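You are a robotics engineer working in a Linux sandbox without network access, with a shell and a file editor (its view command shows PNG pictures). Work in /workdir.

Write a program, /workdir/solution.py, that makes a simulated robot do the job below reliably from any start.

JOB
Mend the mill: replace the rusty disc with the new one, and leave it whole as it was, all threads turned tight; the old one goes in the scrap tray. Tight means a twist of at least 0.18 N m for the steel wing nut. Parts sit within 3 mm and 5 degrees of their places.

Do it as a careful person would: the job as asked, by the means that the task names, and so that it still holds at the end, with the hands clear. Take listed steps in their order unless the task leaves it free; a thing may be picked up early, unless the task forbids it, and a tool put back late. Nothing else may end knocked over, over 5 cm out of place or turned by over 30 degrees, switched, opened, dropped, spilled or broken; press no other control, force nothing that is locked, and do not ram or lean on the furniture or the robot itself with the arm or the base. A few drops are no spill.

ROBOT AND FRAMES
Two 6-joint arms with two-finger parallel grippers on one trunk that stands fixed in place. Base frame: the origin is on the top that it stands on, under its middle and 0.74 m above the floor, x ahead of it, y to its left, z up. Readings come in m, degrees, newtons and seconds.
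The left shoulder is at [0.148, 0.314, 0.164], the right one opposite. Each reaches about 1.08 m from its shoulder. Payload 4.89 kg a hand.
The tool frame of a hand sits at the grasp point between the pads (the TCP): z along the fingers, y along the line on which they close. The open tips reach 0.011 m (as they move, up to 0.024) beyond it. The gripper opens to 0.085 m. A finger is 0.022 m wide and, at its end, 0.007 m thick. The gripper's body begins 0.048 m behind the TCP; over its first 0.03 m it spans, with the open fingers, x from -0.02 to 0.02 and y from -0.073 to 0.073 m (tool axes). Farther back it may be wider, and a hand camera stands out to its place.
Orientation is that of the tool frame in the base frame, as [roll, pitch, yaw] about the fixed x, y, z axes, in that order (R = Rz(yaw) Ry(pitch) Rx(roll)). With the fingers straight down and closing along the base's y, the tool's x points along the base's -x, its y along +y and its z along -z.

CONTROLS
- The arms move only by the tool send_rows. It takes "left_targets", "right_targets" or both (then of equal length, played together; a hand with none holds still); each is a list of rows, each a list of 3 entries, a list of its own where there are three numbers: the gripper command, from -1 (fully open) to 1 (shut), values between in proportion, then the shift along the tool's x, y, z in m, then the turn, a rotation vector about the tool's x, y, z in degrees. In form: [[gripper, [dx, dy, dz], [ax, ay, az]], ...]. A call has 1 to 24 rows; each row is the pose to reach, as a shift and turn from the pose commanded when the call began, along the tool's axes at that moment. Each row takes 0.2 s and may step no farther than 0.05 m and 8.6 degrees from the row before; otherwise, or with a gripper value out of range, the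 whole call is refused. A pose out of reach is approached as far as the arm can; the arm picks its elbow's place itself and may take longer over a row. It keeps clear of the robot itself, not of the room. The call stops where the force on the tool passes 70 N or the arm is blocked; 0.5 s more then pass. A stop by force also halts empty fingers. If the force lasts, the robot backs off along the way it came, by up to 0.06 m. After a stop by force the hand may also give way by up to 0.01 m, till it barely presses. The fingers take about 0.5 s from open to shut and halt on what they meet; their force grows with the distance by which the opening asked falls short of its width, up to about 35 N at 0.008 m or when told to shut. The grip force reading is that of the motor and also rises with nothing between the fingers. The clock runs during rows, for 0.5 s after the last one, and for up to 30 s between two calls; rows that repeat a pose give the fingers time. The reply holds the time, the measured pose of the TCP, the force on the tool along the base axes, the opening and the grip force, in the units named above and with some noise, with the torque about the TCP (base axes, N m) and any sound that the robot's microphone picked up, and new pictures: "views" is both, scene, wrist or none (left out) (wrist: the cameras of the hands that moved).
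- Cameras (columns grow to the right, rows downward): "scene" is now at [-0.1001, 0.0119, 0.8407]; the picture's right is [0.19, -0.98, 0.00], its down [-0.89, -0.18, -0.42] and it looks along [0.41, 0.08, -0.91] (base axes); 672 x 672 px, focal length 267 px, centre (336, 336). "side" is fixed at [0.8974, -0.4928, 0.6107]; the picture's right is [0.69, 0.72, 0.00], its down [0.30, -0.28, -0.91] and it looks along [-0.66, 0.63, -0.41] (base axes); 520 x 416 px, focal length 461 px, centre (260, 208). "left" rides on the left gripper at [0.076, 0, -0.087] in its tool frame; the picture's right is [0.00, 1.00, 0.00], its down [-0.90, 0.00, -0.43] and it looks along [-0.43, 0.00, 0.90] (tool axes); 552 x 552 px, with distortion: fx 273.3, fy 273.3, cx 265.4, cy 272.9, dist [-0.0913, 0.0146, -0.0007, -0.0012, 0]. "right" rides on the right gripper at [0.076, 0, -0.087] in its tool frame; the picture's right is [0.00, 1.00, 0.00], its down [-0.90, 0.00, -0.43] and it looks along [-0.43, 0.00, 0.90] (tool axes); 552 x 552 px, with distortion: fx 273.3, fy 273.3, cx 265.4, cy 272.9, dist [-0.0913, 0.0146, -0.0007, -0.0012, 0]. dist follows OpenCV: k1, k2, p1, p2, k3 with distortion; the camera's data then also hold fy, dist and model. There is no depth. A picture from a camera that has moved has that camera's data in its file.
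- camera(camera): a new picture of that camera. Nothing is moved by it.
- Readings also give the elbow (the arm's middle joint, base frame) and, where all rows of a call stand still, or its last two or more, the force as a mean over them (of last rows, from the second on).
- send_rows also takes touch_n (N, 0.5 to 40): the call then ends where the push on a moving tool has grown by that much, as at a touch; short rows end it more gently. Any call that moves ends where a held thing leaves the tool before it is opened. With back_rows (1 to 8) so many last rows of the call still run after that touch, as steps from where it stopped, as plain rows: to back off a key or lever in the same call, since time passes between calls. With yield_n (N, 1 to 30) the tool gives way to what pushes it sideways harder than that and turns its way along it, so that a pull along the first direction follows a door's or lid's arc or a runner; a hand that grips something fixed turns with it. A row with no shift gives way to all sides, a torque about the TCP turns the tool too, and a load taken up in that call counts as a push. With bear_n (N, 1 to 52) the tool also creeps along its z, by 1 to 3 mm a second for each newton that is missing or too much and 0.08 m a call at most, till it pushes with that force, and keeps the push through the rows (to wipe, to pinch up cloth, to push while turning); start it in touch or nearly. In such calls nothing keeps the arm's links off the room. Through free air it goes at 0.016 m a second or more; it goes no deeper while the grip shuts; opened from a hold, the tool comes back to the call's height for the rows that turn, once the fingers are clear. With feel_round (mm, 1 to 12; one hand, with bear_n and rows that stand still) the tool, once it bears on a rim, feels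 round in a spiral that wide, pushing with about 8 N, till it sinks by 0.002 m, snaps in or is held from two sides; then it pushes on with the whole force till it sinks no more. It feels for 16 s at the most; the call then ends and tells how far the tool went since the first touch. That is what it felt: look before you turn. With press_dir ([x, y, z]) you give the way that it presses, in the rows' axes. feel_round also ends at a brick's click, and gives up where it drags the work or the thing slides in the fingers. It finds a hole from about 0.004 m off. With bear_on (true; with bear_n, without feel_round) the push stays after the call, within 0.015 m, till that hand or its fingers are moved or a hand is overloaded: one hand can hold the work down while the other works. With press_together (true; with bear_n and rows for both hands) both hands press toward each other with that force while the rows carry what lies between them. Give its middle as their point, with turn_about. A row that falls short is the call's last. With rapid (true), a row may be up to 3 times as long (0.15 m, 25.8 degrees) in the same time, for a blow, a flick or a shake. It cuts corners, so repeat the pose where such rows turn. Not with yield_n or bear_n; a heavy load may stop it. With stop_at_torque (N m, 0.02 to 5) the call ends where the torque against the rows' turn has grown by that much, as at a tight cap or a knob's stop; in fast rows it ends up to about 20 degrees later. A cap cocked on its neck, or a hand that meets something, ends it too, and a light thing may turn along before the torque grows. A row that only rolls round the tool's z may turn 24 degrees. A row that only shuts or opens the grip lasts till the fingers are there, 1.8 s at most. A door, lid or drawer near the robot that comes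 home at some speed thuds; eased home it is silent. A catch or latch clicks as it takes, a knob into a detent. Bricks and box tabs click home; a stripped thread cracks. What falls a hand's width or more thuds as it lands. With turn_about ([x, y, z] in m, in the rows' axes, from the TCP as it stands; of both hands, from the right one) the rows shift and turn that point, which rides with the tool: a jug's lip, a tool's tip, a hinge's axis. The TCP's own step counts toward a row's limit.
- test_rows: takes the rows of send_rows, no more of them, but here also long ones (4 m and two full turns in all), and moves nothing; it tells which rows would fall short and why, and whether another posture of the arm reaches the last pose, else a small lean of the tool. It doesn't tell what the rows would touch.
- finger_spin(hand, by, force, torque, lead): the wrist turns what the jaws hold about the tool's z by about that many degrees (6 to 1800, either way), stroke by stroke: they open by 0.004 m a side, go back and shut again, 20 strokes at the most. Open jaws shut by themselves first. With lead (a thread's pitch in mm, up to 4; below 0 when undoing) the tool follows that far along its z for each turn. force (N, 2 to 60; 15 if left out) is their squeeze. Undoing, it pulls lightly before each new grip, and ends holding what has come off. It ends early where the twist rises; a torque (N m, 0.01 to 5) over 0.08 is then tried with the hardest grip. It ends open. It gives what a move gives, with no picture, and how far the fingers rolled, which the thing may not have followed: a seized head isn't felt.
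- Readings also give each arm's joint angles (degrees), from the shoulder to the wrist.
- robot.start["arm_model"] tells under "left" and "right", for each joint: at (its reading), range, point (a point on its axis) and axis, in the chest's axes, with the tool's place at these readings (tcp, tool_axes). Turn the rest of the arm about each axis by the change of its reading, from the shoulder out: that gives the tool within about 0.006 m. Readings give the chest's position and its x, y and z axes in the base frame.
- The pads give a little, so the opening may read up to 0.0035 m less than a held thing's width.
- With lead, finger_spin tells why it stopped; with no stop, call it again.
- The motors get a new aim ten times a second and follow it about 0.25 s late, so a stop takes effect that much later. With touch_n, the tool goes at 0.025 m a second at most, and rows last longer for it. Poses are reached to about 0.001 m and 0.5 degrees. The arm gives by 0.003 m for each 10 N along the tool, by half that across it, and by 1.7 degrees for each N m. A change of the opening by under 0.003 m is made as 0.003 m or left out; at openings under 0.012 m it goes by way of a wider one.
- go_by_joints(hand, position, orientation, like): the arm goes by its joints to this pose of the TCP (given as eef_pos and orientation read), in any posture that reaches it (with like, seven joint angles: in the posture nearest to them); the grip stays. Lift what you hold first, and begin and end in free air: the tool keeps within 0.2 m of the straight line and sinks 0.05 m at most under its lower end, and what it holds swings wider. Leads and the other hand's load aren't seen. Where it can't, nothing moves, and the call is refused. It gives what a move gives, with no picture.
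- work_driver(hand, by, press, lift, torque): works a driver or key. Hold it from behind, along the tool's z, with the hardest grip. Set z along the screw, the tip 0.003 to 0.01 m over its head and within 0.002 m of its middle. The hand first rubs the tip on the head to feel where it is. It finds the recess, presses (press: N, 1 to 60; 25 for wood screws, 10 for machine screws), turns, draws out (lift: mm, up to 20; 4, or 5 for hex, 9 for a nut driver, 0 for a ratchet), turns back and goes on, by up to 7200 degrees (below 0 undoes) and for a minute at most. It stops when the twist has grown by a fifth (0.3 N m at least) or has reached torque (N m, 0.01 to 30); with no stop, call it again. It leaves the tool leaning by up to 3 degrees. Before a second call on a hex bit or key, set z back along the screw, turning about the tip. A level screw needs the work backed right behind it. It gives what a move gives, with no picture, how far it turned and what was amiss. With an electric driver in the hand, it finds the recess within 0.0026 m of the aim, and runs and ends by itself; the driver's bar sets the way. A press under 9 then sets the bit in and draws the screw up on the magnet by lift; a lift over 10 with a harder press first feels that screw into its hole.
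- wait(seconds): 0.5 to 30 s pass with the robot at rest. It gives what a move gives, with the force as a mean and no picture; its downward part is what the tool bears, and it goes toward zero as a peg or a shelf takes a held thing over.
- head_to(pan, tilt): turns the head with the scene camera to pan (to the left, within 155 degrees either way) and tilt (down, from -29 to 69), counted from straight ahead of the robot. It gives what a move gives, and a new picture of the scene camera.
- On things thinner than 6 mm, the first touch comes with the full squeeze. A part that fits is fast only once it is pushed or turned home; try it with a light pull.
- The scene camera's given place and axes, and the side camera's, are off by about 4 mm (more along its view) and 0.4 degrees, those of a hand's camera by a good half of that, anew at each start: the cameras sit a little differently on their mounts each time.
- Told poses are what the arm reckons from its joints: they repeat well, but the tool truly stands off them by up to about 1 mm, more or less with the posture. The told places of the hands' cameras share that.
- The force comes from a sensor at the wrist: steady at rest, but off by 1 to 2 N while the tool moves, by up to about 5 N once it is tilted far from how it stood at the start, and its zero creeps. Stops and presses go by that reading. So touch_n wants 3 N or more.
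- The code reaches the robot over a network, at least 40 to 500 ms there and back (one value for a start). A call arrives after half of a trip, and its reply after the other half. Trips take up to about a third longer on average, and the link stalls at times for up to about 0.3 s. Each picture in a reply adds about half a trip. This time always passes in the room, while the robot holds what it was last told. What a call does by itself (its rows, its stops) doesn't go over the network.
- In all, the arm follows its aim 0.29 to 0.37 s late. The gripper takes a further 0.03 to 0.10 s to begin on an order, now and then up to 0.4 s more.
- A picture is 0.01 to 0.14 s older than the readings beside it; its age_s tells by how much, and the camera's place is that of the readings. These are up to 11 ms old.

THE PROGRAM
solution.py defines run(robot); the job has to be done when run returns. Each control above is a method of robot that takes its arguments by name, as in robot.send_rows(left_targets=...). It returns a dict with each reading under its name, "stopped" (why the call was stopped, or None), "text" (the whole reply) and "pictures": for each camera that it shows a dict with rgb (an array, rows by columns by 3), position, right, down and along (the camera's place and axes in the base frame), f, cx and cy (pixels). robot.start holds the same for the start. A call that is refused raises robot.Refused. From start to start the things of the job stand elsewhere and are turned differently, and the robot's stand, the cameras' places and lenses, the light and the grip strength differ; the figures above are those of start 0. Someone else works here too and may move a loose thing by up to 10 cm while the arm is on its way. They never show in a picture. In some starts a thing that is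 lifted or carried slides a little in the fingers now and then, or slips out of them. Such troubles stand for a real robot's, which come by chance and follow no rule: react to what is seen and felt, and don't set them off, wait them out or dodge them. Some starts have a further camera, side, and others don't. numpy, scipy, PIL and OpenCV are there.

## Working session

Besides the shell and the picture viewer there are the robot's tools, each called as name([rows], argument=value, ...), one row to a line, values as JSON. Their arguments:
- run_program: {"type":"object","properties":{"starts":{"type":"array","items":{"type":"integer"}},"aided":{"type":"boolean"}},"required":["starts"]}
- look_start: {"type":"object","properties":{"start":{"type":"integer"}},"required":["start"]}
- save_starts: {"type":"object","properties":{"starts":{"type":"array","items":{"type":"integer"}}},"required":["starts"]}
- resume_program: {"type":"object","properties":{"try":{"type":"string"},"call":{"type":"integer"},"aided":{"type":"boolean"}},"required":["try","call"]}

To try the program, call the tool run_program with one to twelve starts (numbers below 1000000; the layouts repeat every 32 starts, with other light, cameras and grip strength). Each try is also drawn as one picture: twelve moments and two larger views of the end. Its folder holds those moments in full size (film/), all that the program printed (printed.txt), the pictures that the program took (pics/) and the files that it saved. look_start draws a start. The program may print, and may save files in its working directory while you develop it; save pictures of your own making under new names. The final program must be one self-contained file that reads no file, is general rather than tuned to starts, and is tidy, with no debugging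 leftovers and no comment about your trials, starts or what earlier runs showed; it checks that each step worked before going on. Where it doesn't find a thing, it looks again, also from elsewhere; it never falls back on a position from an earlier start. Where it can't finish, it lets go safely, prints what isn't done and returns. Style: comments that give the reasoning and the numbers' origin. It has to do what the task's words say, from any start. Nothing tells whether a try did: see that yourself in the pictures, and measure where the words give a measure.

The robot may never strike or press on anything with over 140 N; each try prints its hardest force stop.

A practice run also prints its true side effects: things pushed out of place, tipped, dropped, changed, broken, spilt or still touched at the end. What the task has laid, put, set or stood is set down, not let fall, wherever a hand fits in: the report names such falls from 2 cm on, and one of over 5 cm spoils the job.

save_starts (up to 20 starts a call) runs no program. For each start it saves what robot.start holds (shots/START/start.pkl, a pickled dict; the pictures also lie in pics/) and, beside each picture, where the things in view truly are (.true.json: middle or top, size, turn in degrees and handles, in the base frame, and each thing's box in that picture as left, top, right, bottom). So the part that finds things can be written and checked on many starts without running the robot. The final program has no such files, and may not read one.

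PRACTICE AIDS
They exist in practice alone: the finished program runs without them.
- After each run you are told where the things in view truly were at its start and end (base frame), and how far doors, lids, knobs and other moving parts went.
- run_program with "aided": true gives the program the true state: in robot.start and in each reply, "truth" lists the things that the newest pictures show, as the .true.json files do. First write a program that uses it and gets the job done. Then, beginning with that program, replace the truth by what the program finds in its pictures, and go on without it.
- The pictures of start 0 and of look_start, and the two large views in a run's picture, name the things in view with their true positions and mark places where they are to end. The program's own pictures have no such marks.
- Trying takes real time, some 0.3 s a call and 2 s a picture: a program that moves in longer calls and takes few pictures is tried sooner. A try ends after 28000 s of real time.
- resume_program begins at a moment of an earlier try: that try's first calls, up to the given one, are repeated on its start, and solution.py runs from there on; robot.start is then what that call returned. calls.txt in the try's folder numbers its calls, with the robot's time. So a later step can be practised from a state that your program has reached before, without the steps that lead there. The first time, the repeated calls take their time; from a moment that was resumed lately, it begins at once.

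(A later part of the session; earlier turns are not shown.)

```bash
cd /workdir && sed -n 1,330p src/7_job.py
```

```text
# ---------------------------------------------------------------- handling parts

LIFT = 0.01                   # a part is raised this far before it is drawn away
PAD_CORNERS = [(x, 0, tip_reach(0.035)) for x in (-0.011, 0.011)]


def backed(tool, by=0.04):
    return tool @ shift(z=-by)


def raised(tool, by):
    return shift(z=by) @ tool


def pinch_way(tool):
    return [backed(tool), tool, backed(raised(tool, LIFT), 0.02)]


class Handler:
    """Takes parts, sets them down, and gets them back when they have slipped or been moved."""

    def __init__(self, robot):
        self.link = Link(robot)
        self.eyes = Eyes(self.link)
        self.holds = {}                                # part -> its side hold, in which it goes on and off the mill
        self.held = None                               # name, kind and hold of what was pinched last
        self.helper = None                             # the other hand, while it helps out
        self.nooks = []                                # places from which a part had to be shoved

    @property
    def hand(self):
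        return self.helper or self.eyes.hand

    def reach(self, tool, opening, name, by=0.04):
        """Bring the fingers to something, along their length."""
        hand = self.hand
        hand.travel(backed(tool, by), opening)
        if hand.line(tool, 0.01, touch_n=8):
            hand.line(backed(tool, by))
            raise Trouble(f"the fingers met something on their way to the {name}")

    def clasp(self, name, gauge):
        """Shut the fingers on something that thick (None: any), and let the arm follow it sideways."""
        hand, opening = self.hand, self.hand.opening
        try:
            hand.grip(0)
            if hand.width < 2.5 * MM or (gauge and abs(hand.width - gauge) > 0.002 + gauge / 10):
                raise Trouble(f"the fingers missed the {name}")
        except Trouble:
            self.let_go(opening)
            raise
        hand.line(hand.aim @ shift(y=(inverse(hand.aim) @ hand.pose)[1, 3]))

    def let_go(self, opening):
        self.held = self.hand.load = None
        self.hand.grip(opening)
        self.hand.line(backed(self.hand.aim))

    def take(self, name, kind, frame, hold, opening, gauge, sink=0):
        self.reach(frame @ hold, opening, name)
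        if sink:
            self.hand.move(-sink * Z)
        self.clasp(name, gauge)
        self.held, self.hand.load = (name, kind, hold), kind.load(hold)

    def pick_up(self, name, *how):
        self.take(name, *how)
        self.link.forget(name)
        self.hand.move(LIFT * Z, 0.005)

    def place(self, name):
        return (self.link.frame(name) if name in self.link.shapes else self.hand.pose)[:3, 3]

    def spots(self, name, insets, berth):
        """Frames on the bare bench, x towards its front edge, each with the room round it.

        The one where the part is now has had its chance.
        """
        points = carry(self.eyes.bench, block(np.negative(insets), np.arange(-0.5, 0.505, 0.01), [0]))
        return [(pose(point, self.eyes.bench[:3, :3]), gap)
                for point, gap in zip(points, self.link.elbow_room(points, [name]))
                if gap > berth and not self.eyes.in_tray(point) and norm(point - self.place(name)) > 0.018]

    def edge_goals(self, name, kind):
        """Pairs of frame and cost where a part can stand to be taken in its side hold.

        In that hold the camera is below the bench's top, so it has to hang beyond the edge, which
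        allows 90 mm at most. Spots are filled from the robot's middle outwards.
        """
        frames = [spot @ turn(Z, yaw) for spot, _ in self.spots(name, (0.09, 0.075, 0.06), kind.radius + 0.015)
                  for yaw in (0, -15, 15, -30, 30)]
        gaps = self.hand.gaps([self.side_way(name, frame) for frame in frames], kind.opening, [name])
        goals = [(frame, 0.03 * abs(frame[1, 3]) + 0.1 * (inverse(self.eyes.bench) @ frame)[0, 3] - min(gap, 0.012))
                 for frame, gap in zip(frames, gaps) if gap > 0.003]
        goals.sort(key=lambda goal: goal[1])
        return goals[:60] + goals[60::7]

    def open_goals(self, name, kind, attitude=np.eye(4)):
        """The same for spots with room all round, where a part is turned any way about the upright."""
        attitude = inverse(kind.ground(attitude)) @ attitude
        spots = [(spot, 0.03 * norm(spot[:3, 3] - self.place(name)) + 0.02 * abs(spot[1, 3]) - 0.2 * min(gap, 0.12))
                 for spot, gap in self.spots(name, (0.08, 0.14, 0.2, 0.26, 0.32), kind.radius + 0.03)[::4]]
        return [(spot @ turn(Z, yaw) @ attitude, cost)
                for spot, cost in sorted(spots, key=lambda spot: spot[1])[:30] for yaw in range(0, 360, 30)]

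    def handy(self, name, goals, pinch):
        """Those of some goals where the working hand could take the part by several of some pinches."""
        hand, holds = self.eyes.hand, [hold for hold, _ in sorted(pinch.holds, key=lambda entry: entry[1])[:12]]
        gaps = hand.gaps([pinch_way(goal @ hold) for goal, _ in goals for hold in holds], pinch.opening, [name])
        counts = (gaps.reshape(len(goals), len(holds)) > 0).sum(1)
        return [(goal, cost - 0.001 * count) for (goal, cost), count in zip(goals, counts) if count > 1]

    def side_way(self, name, frame):
        tool = frame @ self.holds[name]
        return [backed(tool), tool, raised(tool, 0.03)]

    def landing(self, name, kind, hold, opening, goals, tips=(0, 10, 20, 30)):
        """The best of some goals for a part held so: its frame, the tool's pose and the opening.

        Where the hand can't get low enough, the part is set on its edge and settles by itself. A
        pad's corner may be the first to touch, if by no more than 3 mm.
        """
        tools = {tip: kind.tipped(hold, tip) @ hold for tip in tips}
        drops = {tip: max(-carry(tool, PAD_CORNERS)[:, 2].min(), 0) for tip, tool in tools.items()}

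        def way(frame, tip, _):
            tool = raised(frame @ tools[tip], drops[tip] + 0.002)
            return [raised(tool, 0.033), tool, backed(tool)]
        options = [(frame, tip, cost) for frame, cost in goals for tip in tips if drops[tip] < 0.003]
        frame, tip, _ = self.hand.best(options, way, lambda frame, tip, cost: cost + 0.0006 * tip + 3 * drops[tip],
                                       f"set down the {name}", width=opening, without=[name], low=True)
        return frame, raised(frame @ tools[tip], drops[tip]), opening

    def first_landing(self, name, kind, hold, opening, goals):
        """A landing at one of some goals, or else on the open bench: standing, or as the hand has it now."""
        with suppress(NoRoom):
            return self.landing(name, kind, hold, opening, goals)
        with suppress(NoRoom):
            return self.landing(name, kind, hold, opening, self.open_goals(name, kind))
        return self.landing(name, kind, hold, opening, self.open_goals(name, kind, self.hand.pose @ inverse(hold)), [0])

    def set_down(self, frame, tool, opening):
        """Carry what is held to a landing and lower it until it is felt to stand."""
        hand, (name, kind, _) = self.hand, self.held
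        hand.travel(raised(tool, 0.035))
        felt = (hand.line(raised(tool, 0.006), 3 * MM, touch_n=5)
                or hand.line(raised(tool, -0.02), 0.8 * MM, touch_n=3.5))
        if not felt or hand.pose[2, 3] > tool[2, 3] + 0.02:
            hand.line(raised(tool, 0.035))
            raise Trouble(f"the {name} wasn't felt to stand")
        kind.record(self.link, name, frame)
        self.let_go(opening)

    def transfer(self, name, kind, goals):
        """Move a part from where it rests to one of some goals, or at least a step nearer to that.

        Round the working arm's own foot only the other arm has room, so that one helps there.
        """
        frame, worker = self.link.frame(name), self.hand
        carries = [] if kind is NUT and on_edge(frame) else [partial(self.carry_off, goals=goals)]
        for move in (*carries, self.shove):
            if move(name, kind):
                return
            self.eyes.park(worker, worker.arm.shoulder - frame[:3, 3])
            self.helper = worker.other
            moved = move(name, kind)
            self.free_hand()
            if moved:
                return
        raise NoRoom(f"there is no room to get at the {name}")

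    def carry_off(self, name, kind, goals):
        """Carry a part to one of some goals; False if no pinch has room.

        If none serves for those goals, it is stood up on the open bench, or shifted there as it lies.
        """
        hand, frame = self.hand, self.link.frame(name)
        exact, rough = pinches(kind, frame)

        def plans():
            yield exact, [(goal @ spin, cost) for goal, cost in goals for spin in kind.turns]
            yield exact, self.open_goals(name, kind)
            shifted = self.open_goals(name, kind, frame)
            yield rough, self.handy(name, shifted, exact), [0]
            yield rough, shifted, [0]
        for pinch, *where in plans():
            for hold, _ in hand.choices(pinch.holds, lambda hold, _: pinch_way(frame @ hold), lambda _, cost: cost,
                                        pinch.opening, [name], low=True):
                try:
                    landing = self.landing(name, kind, hold, pinch.opening, *where)
                except NoRoom:
                    continue
                self.pick_up(name, kind, frame, hold, pinch.opening, pinch.gauge, pinch.sink)
                hand.line(backed(hand.aim, 0.02))
                self.set_down(*landing)
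                return True
        return False

    def shove(self, name, kind):
        """Push a part towards the open bench with shut fingers; False if they have no room.

        A nut that stands on edge is pushed over.
        """
        hand, frame = self.hand, self.link.frame(name)
        place = kind.ground(frame)[:3, 3]
        self.nooks.append(place)

        def room(push):
            places = place + np.outer((0.3, 0.6, 1), push)
            free = np.minimum(self.link.elbow_room(places, [name], (0.02, 0.11)), -self.link.over_bench(places))
            return np.minimum(free, 0.12).mean()

        def way(start, end, *_):
            return [backed(start, 0.03), start, end, backed(end, 0.03)]
        tools = [(turn(Z, heading) @ low_hold(tilt) @ turn(Z, flip), 5e-5 * tilt)
                 for heading, tilt, flip in product(range(0, 360, 20), (0, 25, 45, 62, 75), (0, 180))]
        options = []
        for heading, length in product(range(0, 360, 30), (0.018, 0.045)):
            ahead, left = turn(Z, heading)[:3, :2].T
            push, rear = length * ahead, ((carry(frame, kind.shape.ends) - place) @ ahead).min()
            gain = room(push)
            if (gain < min(room(0 * Z), 0.06) or norm(place + push - self.nooks[-4:]).min() < 0.012
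                    or (kind is NUT and on_edge(frame) and abs(ahead @ frame[:3, 1]) < 0.8)):
                continue
            # The fingers, some 16 mm thick, start behind the part and push at its middle or a little aside of it.
            for back, aside in product((0.011, 0.023), (0, -0.007, 0.007)):
                start, end = (pose(place + aside * left + along * ahead)
                              for along in (-kind.radius - back, length + rear - 0.008))
                options += [(start @ tool, end @ tool, push, cost + abs(aside) - 0.6 * gain) for tool, cost in tools]
        gaps = hand.gaps([way(*option)[:2] for option in options], 0)      # up to there, the part is in the way too
        for start, end, push, _ in hand.choices([option for option, gap in zip(options, gaps) if gap > 0], way,
                                                lambda *option: option[-1], 0, [name], low=True):
            hand.grip(0)
            self.reach(start, 0, name, 0.03)
            kind.record(self.link, name, pose(push) @ frame)
            hand.line(end, 3 * MM, touch_n=10)
            hand.line(backed(hand.aim, 0.03))
            return True
        return False

    def ready(self, name, kind):
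        """See to it that a part stands where its side hold can take it; gives its frame for that."""
        for _ in range(6):
            frame = self.eyes.find(name, kind)
            for frame, in self.hand.choices([(frame @ spin,) for spin in kind.turns if upright(frame)],
                                            lambda frame: self.side_way(name, frame), lambda frame: 0,
                                            kind.opening, [name], least=0.002):
                return frame
            self.transfer(name, kind, self.edge_goals(name, kind))
        raise Trouble(f"the {name} can't be stood ready")

    def free_hand(self):
        """Set down what is still held, or note where it slipped; a helper stands aside again."""
        if self.held is not None:
            name, kind, hold = self.held
            if self.hand.load is not None:
                self.link.forget(name)
                opening = max(kind.opening, self.hand.width + 0.012)
                self.set_down(*self.first_landing(name, kind, hold, opening, self.edge_goals(name, kind)))
            elif name not in self.link.shapes:
                kind.record(self.link, name, pose((self.hand.pose @ inverse(hold))[:3, 3] * (1, 1, 0)))
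            self.held = None
        if self.helper is not None:
            self.eyes.park(self.helper)
            self.helper = None


# ---------------------------------------------------------------- the job
# The camera post stands right before the mill, so no hand can face a nut squarely. A hand
# from above turns it like a pawl instead: one open finger pushes the upper wing over, the other
# pushes it down and round, half a turn for each loop. The points (mm from the stud: the second
# finger's inner face across, the tips up) come from a plane contact model and leave 3 mm of
# play all round; the third number is how far from upright the wing has been pushed by then.
PAWL_WIDTH, WING_HEIGHT = 0.034, 0.0215                # the pads' middle is so far out that they clear the hub
STROKES = ([(-10.5, -14, -25), (-15, 0, -25), (-18, 5, -25), (-21, 9, -25), (-25, 10, -20),
            (-33, 12, 15), (-42, 10, 48), (-48, 7, 68), (-50, 8, 70)],
           [(-46, 11, 70), (-28, 13.5, 70), (-10, 14.5, 70), (-7, 11, 70), (-11, 2, 92),
            (-10.5, -10, 140), (-9, -17, 155)])
FIRST_FREE = (3, 2)           # the point of each stroke that can be reached straight from above
# Open fingers give too much for the last degrees, so shut ones do those: from the side or from
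# above, as the wings stand. Their pushing edge goes round the stud at 12.5 mm. Each entry gives the
# wing's angle that suits best, where that edge is from the fingers' middle, and its points.
POKES = ((10, -6.5, [(17.5, 5, -45), (10, 10.5, -25), (0, 12.5, 9), (-6.3, 10.8, 39), (-10.8, 6.3, 69),
                     (-11.7, 4.3, 79)]),
         (85, 6.5, [(-7.5, 19, 30), (-10, 6, 75), (-11.5, 0, 96), (-10.8, -6.3, 129), (-8, -10, 150)]))
TIGHT = 0.30                  # N m: well over the 0.18 asked, as the reading is good to 0.05
NUTS = {"first nut": 1, "second nut": -1}              # and the side of the shaft that each is on


def finely(rows, angles):
    """The TCP's places along some rows, 0.3 mm apart, and an angle for each."""
    places = np.array(rows)[:, :3, 3]
    lengths = np.r_[0, np.cumsum(norm(np.diff(places, axis=0)))]
    marks = np.arange(0, lengths[-1], 0.3 * MM)
    table = np.column_stack([np.interp(marks, lengths, values) for values in (*places.T, angles)])
    return table[:, :3], table[:, 3]


class Job(Handler):
    def __init__(self, robot):
        super().__init__(robot)
        self.seats = {}                                # part -> its frame on the mill in the side hold
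        self.slide = 0.0                               # how far the yoke is out
        self.last_sleeve = 0

    def on_mill(self, side, out, lean=0):
        return self.eyes.mill @ shift(0, side * STUD, out) @ turn(Z, lean)

    @property
    def outward(self):
        return self.eyes.mill[:3, 2]

    def lean_of(self, name):
        return twist(inverse(self.eyes.mill) @ self.seats[name])[2]

    # ---- getting ready

    def prepare(self):
        """Find the loose things, and make sure before a nut is touched that all parts can be handled."""
        for name, side in NUTS.items():
            NUT.record(self.link, name, self.on_mill(side, 0))
        self.eyes.find("tray", TRAY)
        self.eyes.find("new disc", DISC)
        for name, side in NUTS.items():
            options = product((75, 79, 83), range(-45, 46, 5), (0.017, 0.012, 0.007))
            self.choose_hold(name, NUT, side, THREAD, options, [name])
        self.link.things["open yoke"] = yoke_solids(self.eyes.mill, YOKE_OUT)
        try:
            options = product(range(66, 79, 2), range(-24, 25, 4), (0.013, 0.009))
            self.choose_hold("new disc", DISC, 0, DISC_HOME, options, ["rusty disc", "yoke", *NUTS])
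```

```bash
cd /workdir && sed -n 330,645p src/7_job.py
```

```text
            self.choose_hold("new disc", DISC, 0, DISC_HOME, options, ["rusty disc", "yoke", *NUTS])
        finally:
            self.link.forget("open yoke")
        self.holds["rusty disc"], self.seats["rusty disc"] = self.holds["new disc"], self.seats["new disc"]

    def way_off(self, kind, tool):
        """From a part's seat to where it is off its stud or shaft, and from there into the open."""
        off = pose(self.outward * (DISC_OUT if kind is DISC else NUT_OFF - THREAD)) @ tool
        return off, raised(off, 0.06) if kind is DISC else backed(off)

    def choose_hold(self, name, kind, side, out, options, without):
        """Of some tilts, leans and depths, choose the side hold for a part: deep and steep if can be."""
        def way(tilt, lean, depth):
            tool = self.on_mill(side, out, lean) @ side_hold(tilt, kind.pad_height, depth)
            off, clear = self.way_off(kind, tool)
            return [backed(tool), tool, off, (off + clear) / 2, clear, off]
        tilt, lean, depth = self.hand.best(
            list(options), way, lambda tilt, lean, depth: 1e-4 * abs(lean) + 3e-4 * tilt - 0.4 * depth,
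            f"handle the {name}", width=[kind.opening] * 2 + [kind.gauge] * 4, without=without)
        self.holds[name], self.seats[name] = side_hold(tilt, kind.pad_height, depth), self.on_mill(side, out, lean)

    # ---- off the mill and on again

    def take_off(self, name, kind, landing, out=0):
        """Draw a part off its stud or shaft, where it sits so far out from its seat, and set it down."""
        hand, hold = self.hand, self.holds[name]
        self.take(name, kind, pose(out * self.outward) @ self.seats[name], hold, kind.opening, kind.gauge)
        # The fingers have centred on it, which tells its seat better than the pictures did.
        self.seats[name] = pose(-out * self.outward) @ hand.aim @ inverse(hold)
        start, (off, clear) = hand.aim, self.way_off(kind, self.seats[name] @ hold)
        if hand.line(off, 3 * MM, touch_n=14) or hand.line(clear, 5 * MM, touch_n=10):
            if norm(hand.aim[:3, 3] - start[:3, 3]) < norm(off[:3, 3] - start[:3, 3]) - 2 * MM:
                self.let_go(kind.opening)
            raise Trouble(f"the {name} doesn't come free")
        self.link.forget(name)
        self.set_down(*landing)

    def put_on(self, name, kind, sag=0):
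        """Fetch a part and push it onto its stud or shaft, as far as its seat."""
        hand, hold = self.hand, self.holds[name]
        self.pick_up(name, kind, self.ready(name, kind), hold, kind.opening, kind.gauge)
        hand.move((0.03 - LIFT) * Z)
        home = raised(self.seats[name] @ hold, sag)
        off, clear = self.way_off(kind, home)

        def short():
            return (hand.pose[:3, 3] - home[:3, 3]) @ self.outward > 0.0035
        hand.travel(clear)
        try:
            if hand.line(off, 5 * MM, touch_n=6):
                raise Trouble(f"the {name} met something on its way in")
            kind.record(self.link, name, self.seats[name])
            hand.line(pose(-0.004 * self.outward) @ home, 1.5 * MM, touch_n=6)
            if short():
                hand.send([hand.aim] * 3, bear_n=8, feel_round=4, press_dir=(-self.outward @ hand.aim[:3, :3]).tolist())
            if short():
                raise Trouble(f"the {name} doesn't go on")
            self.let_go(kind.opening)
        finally:
            if hand.load is not None:                  # whatever went wrong, it leaves the way it came
                hand.move(self.outward * max((off[:3, 3] - hand.aim[:3, 3]) @ self.outward, 0), 3 * MM)
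                hand.line(clear)

    # ---- the nuts

    def pawl(self, side, way, lean, out, points):
        """Tool poses for points of the strokes; way is 1 to undo, and the nut is so far out."""
        tool = side_hold(90, WING_HEIGHT, tip_reach(0) - tip_reach(PAWL_WIDTH))
        return [self.on_mill(side, place, lean) @ shift(up * MM, -way * (across * MM + PAWL_WIDTH / 2), 0) @ tool
                for (across, up, _), place in zip(points, np.broadcast_to(out, len(points)))]

    def enter_pawl(self, name, way, out, wings):
        """Lower the fingers beside wings that stand at that angle.

        Gives the lean about the stud that keeps the loop best clear, and the stroke that is next.
        """
        side = NUTS[name]

        def poses(lean):
            loop = [p for place in (0, THREAD) for p in self.pawl(side, way, lean, place, STROKES[0] + STROKES[1])]
            return loop + [backed(loop[-1], 0.06)]
        lean, = self.hand.best([(lean,) for lean in range(-30, 31, 5)], poses, lambda lean: 1e-4 * abs(lean),
                               f"turn the {name}", width=PAWL_WIDTH, without=[name])
        stroke = int((way * (wings - lean) + 30) % 180 > 100)
        self.reach(self.pawl(side, way, lean, out, STROKES[stroke])[FIRST_FREE[stroke]], PAWL_WIDTH, name, 0.03)
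        return lean, stroke

    def unscrew(self, name, out, wings):
        """Turn a nut off its thread and leave its wings standing as the side hold needs them."""
        hand, side = self.hand, NUTS[name]
        lean, stroke = self.enter_pawl(name, 1, out, wings)
        points = STROKES[stroke][FIRST_FREE[stroke]:] + STROKES[1 - stroke]
        if hand.send(self.pawl(side, 1, lean, out, points), touch_n=35):
            hand.line(backed(hand.aim))
            raise Trouble(f"the {name} doesn't turn")
        loop = STROKES[stroke] + STROKES[1 - stroke]
        places = np.arange(min(out, THREAD - 0.001) + 0.0005, THREAD + 0.0001, 0.0005)
        rows = [p for place in places for p in self.pawl(side, 1, lean, place, loop)]
        # The last loop leaves the wings just short of the pinch, which so turns the nut on, not back.
        angles = [angle + 180 * (stroke and index >= len(STROKES[1])) for index, (_, _, angle) in enumerate(loop)]
        end = angles[0] + (self.lean_of(name) - lean - 10 - angles[0]) % 180
        points = [point for point, angle in zip(loop, angles) if angle <= end]
        points.append([np.interp(end, angles, values) for values in zip(*loop)])
        hand.send(rows + self.pawl(side, 1, lean, THREAD, points))
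        hand.line(backed(hand.aim))

    def remove_nut(self, name):
        """Take a nut off, if it is on its stud, and stand it on the bench."""
        seen = self.eyes.on_axis(name, NUT, self.on_mill(NUTS[name], 0), 0.013)
        if seen is not None:
            landing = self.first_landing(name, NUT, self.holds[name], NUT.opening, self.edge_goals(name, NUT))
            self.unscrew(name, max(seen[0] - 0.002, 0), seen[1])       # spare turns do no harm
            self.take_off(name, NUT, landing, max(seen[0] - THREAD, 0))

    def undo_nut(self, name):
        self.remove_nut(name)
        self.ready(name, NUT)

    def run_down(self, name, wings, done):
        """Turn a nut on, with so many strokes done, until it is felt to seat.

        Gives the wings' angle and the strokes done by then. 24 run it down its thread. Each also
        draws it inwards, in case it hangs short of the thread's beginning.
        """
        hand, side = self.hand, NUTS[name]
        lean, stroke = self.enter_pawl(name, -1, max(THREAD * (1 - done / 24), 0), wings)
        points = np.array(STROKES[stroke][FIRST_FREE[stroke]:])
        for count in range(done, 44):
            outs = THREAD * (1 - count / 24) - 0.0025 * (points[:, 2] - points[0, 2]) / 90
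            rows = self.pawl(side, -1, lean, np.maximum(outs, 0), points)
            if hand.send(rows, touch_n=10):
                way, angles = finely(rows, points[:, 2])
                wings = lean - angles[np.argmin(norm(way - hand.pose[:3, 3]))] + 5     # the finger has given a little
                hand.line(backed(pose(hand.pose[:3, 3], hand.aim[:3, :3])))
                return wings, count + 1
            stroke = 1 - stroke
            points = np.array(STROKES[stroke])
        hand.line(backed(hand.aim))
        raise Trouble(f"the {name} doesn't catch its thread")

    def press_wing(self, nut, edge, way, rest):
        """Creep on along a way until the nut is tight; False if the way ends first.

        The twist is the force at the wrist times its lever, which is taken to end at the fingers'
        pushing edge (given in the tool frame), the least that it can be. The arm gives by some
        millimetres meanwhile, so it is steered back onto the way.
        """
        hand, torque = self.hand, 0.0
        for _ in range(40):
            at = int(np.argmin(norm(way - hand.pose[:3, 3])))
            if at >= len(way) - 4:
                return False
            step = (unit(way[at + 4] - way[at]) * np.interp(torque, (0, TIGHT), (2.5 * MM, 0.8 * MM))
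                    + 0.8 * (way[at] - hand.pose[:3, 3]))
            force = (hand.force(pose(step) @ hand.aim) - rest) @ nut[:3, :3]
            torque = np.cross(carry(inverse(nut) @ hand.pose, edge), force)[2]
            if torque > TIGHT or norm(force) > 50:
                break
        return torque > TIGHT

    def poke(self, name, wings):
        """Push on a wing that stands at about that angle. Gives its new angle, or None once the nut is tight."""
        hand, side = self.hand, NUTS[name]

        def poses(lean, _, edge, points):
            nut, tool = self.on_mill(side, 0, lean), side_hold(90, WING_HEIGHT, 0)
            return [nut @ shift(up * MM, (across - edge) * MM, 0) @ tool for across, up, _ in points]

        def amiss(lean, best, *_):
            return abs((lean - wings - best + 90) % 180 - 90)
        hand.grip(0)
        lean, _, edge, points = how = hand.best(
            [(lean, *poke) for lean in range(-40, 41, 5) for poke in POKES if amiss(lean, *poke) < 45],
            lambda *how: [backed(poses(*how)[0], 0.03), *poses(*how)[:4], poses(*how)[-1]],
            lambda *how: 5e-6 * amiss(*how) ** 2 + 1e-4 * abs(how[0]),
            f"tighten the {name}", width=0, without=[name, "studs"])
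        rows = poses(*how)
        self.reach(rows[0], 0, name, 0.03)
        rest, (way, angles) = hand.force(hand.aim), finely(rows, [angle for _, _, angle in points])
        tight = (hand.send(rows[1:], touch_n=5)
                 and self.press_wing(self.on_mill(side, 0), (0, -edge * MM, tip_reach(0)), way, rest))
        at = int(np.argmin(norm(way - hand.pose[:3, 3])))
        hand.line(pose(way[max(at - 6, 0)], hand.aim[:3, :3]))
        hand.line(backed(hand.aim))
        return None if tight else lean - angles[at]

    def tighten(self, name):
        wings, strokes = self.lean_of(name), 0
        for _ in range(4):
            wings, strokes = self.run_down(name, wings, strokes)
            wings = self.poke(name, wings)
            if wings is None and strokes > 18:
                return NUT.record(self.link, name, self.on_mill(NUTS[name], 0))
            if wings is None:
                break
        raise Trouble(f"the {name} jams on its way down")

    def fit_nut(self, name):
        self.remove_nut(name)                          # a try that failed may have left it half on
        # It was pinched while it hung askew on the stud's tip, too low by its play.
        self.put_on(name, NUT, sag=0.0015)
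        self.tighten(name)
        seen = self.eyes.on_axis(name, NUT, self.on_mill(NUTS[name], 0), 0.013)
        if seen is not None and seen[0] > 0.0025:
            raise Trouble(f"the {name} is tight, but not down on the yoke")

    # ---- the yoke and the discs

    def slide_yoke(self, goal):
        """Slide the yoke along its studs by a sleeve, between the bar and the disc."""
        hand = self.hand

        def tool(side, tilt, lean, slide):
            return self.on_mill(side, slide, lean) @ side_hold(tilt, -0.024, 0.011)

        def poses(*grasp):
            first, last = tool(*grasp, self.slide), tool(*grasp, goal)
            return [backed(first), first, last, backed(last)]
        # Pushed off its middle it may wedge like a drawer; then the other sleeve is tried.
        grasp = hand.best(list(product((-1, 1), (75, 85), (-15, 0, 15))), poses,
                          lambda side, tilt, lean: 2e-4 * abs(lean) - 1e-4 * tilt + 0.01 * (side == self.last_sleeve),
                          "slide the yoke", width=0.03, without=["yoke", "studs"])
        self.reach(tool(*grasp, self.slide), 0.03, "yoke")
        self.clasp("yoke", 0.0155)
        start = hand.pose[:3, 3]
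        stopped = hand.move(self.outward * ((goal or -0.008) - self.slide), 3 * MM, touch_n=16)
        self.slide += (hand.pose[:3, 3] - start) @ self.outward
        there = abs(self.slide - goal) < 0.0025 if goal else stopped and self.slide < 0.003
        self.slide, self.last_sleeve = (goal, 0) if there else (max(self.slide, 0), grasp[0])
        self.link.record("yoke", YOKE, self.on_mill(0, self.slide), yoke_solids(self.eyes.mill, self.slide))
        self.let_go(0.03)
        if not there:
            raise Trouble("the yoke sticks on its studs")

    def remove_disc(self, name, goals):
        """Draw a disc off the shaft and set it down, at one of some goals if can be. False if it isn't on."""
        seen = self.eyes.on_axis(name, DISC, self.on_mill(0, DISC_HOME), 0.03)
        if seen is not None:
            landing = self.first_landing(name, DISC, self.holds[name], DISC.opening, goals())
            self.take_off(name, DISC, landing, seen[0] if seen[0] > 0.0025 else 0)
            self.seats["new disc"] = self.seats[name]
        return seen is not None

    def scrap_disc(self):
        def tray():
            return [(self.eyes.find("tray", TRAY) @ shift(z=TRAY_FLOOR), 0)]
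        laid = self.remove_disc("rusty disc",
                                lambda: [(goal @ spin, cost) for goal, cost in tray() for spin in DISC.turns])
        for _ in range(5):
            goals = tray()
            # One that has only fallen in is lifted and laid in properly.
            if self.eyes.in_tray(carry(self.eyes.find("rusty disc", DISC), DISC.shape.middle)) and laid:
                return
            self.transfer("rusty disc", DISC, goals)
            laid = True
        raise Trouble("the rusty disc doesn't get into the tray")

    def fit_disc(self):
        self.remove_disc("new disc", lambda: self.edge_goals("new disc", DISC))
        self.put_on("new disc", DISC)

    # ---- all of it

    def steps(self):
        return [("find the mill", self.eyes.survey),
                ("find the new disc and the tray", self.prepare),
                ("stand the new disc ready", lambda: self.ready("new disc", DISC)),
                *((f"take off the {name}", partial(self.undo_nut, name)) for name in NUTS),
                ("draw the yoke back", partial(self.slide_yoke, YOKE_OUT)),
                ("lay the rusty disc in the tray", self.scrap_disc),
                ("put the new disc on the shaft", self.fit_disc),
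                ("push the yoke home", partial(self.slide_yoke, 0)),
                *((f"screw the {name} on tight", partial(self.fit_nut, name)) for name in reversed(NUTS))]

    def persist(self, step):
        """Tells whether a step got done within a few tries. Each begins by looking how things stand.

        A slip is no fault of the way that was chosen, so it counts for little.
        """
        failures = 0
        while failures < 9:
            self.link.doubt = 0.003 * min(int(failures), 5)
            try:
                self.free_hand()
                step()
                return True
            except (Trouble, np.linalg.LinAlgError) as trouble:       # a fit, too, can break down on a poor picture
                print(f"Trouble: {trouble}.")
                failures += 0.25 if isinstance(trouble, Slip) else 1
        return False

    def stand_clear(self):
        """Leave the hand empty and above everything."""
        hand = self.hand
        if hand is None:
            return
        with suppress(Trouble):
            self.free_hand()
        with suppress(Trouble):
            if hand.load is not None:                  # no landing was found: lower it onto what is below
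                hand.move(-hand.pose[2, 3] * Z, 0.004, touch_n=5)
                self.let_go(hand.width + 0.012)
            self.eyes.look(carry(self.eyes.mill, (0, 0, 0)), 0.35)


def run(robot):
    job = Job(robot)
    steps = job.steps()
    while steps and job.persist(steps[0][1]):
        del steps[0]
    job.stand_clear()
    print("Not done: " + "; ".join(what for what, _ in steps) + "." if steps else "The mill is mended.")
```

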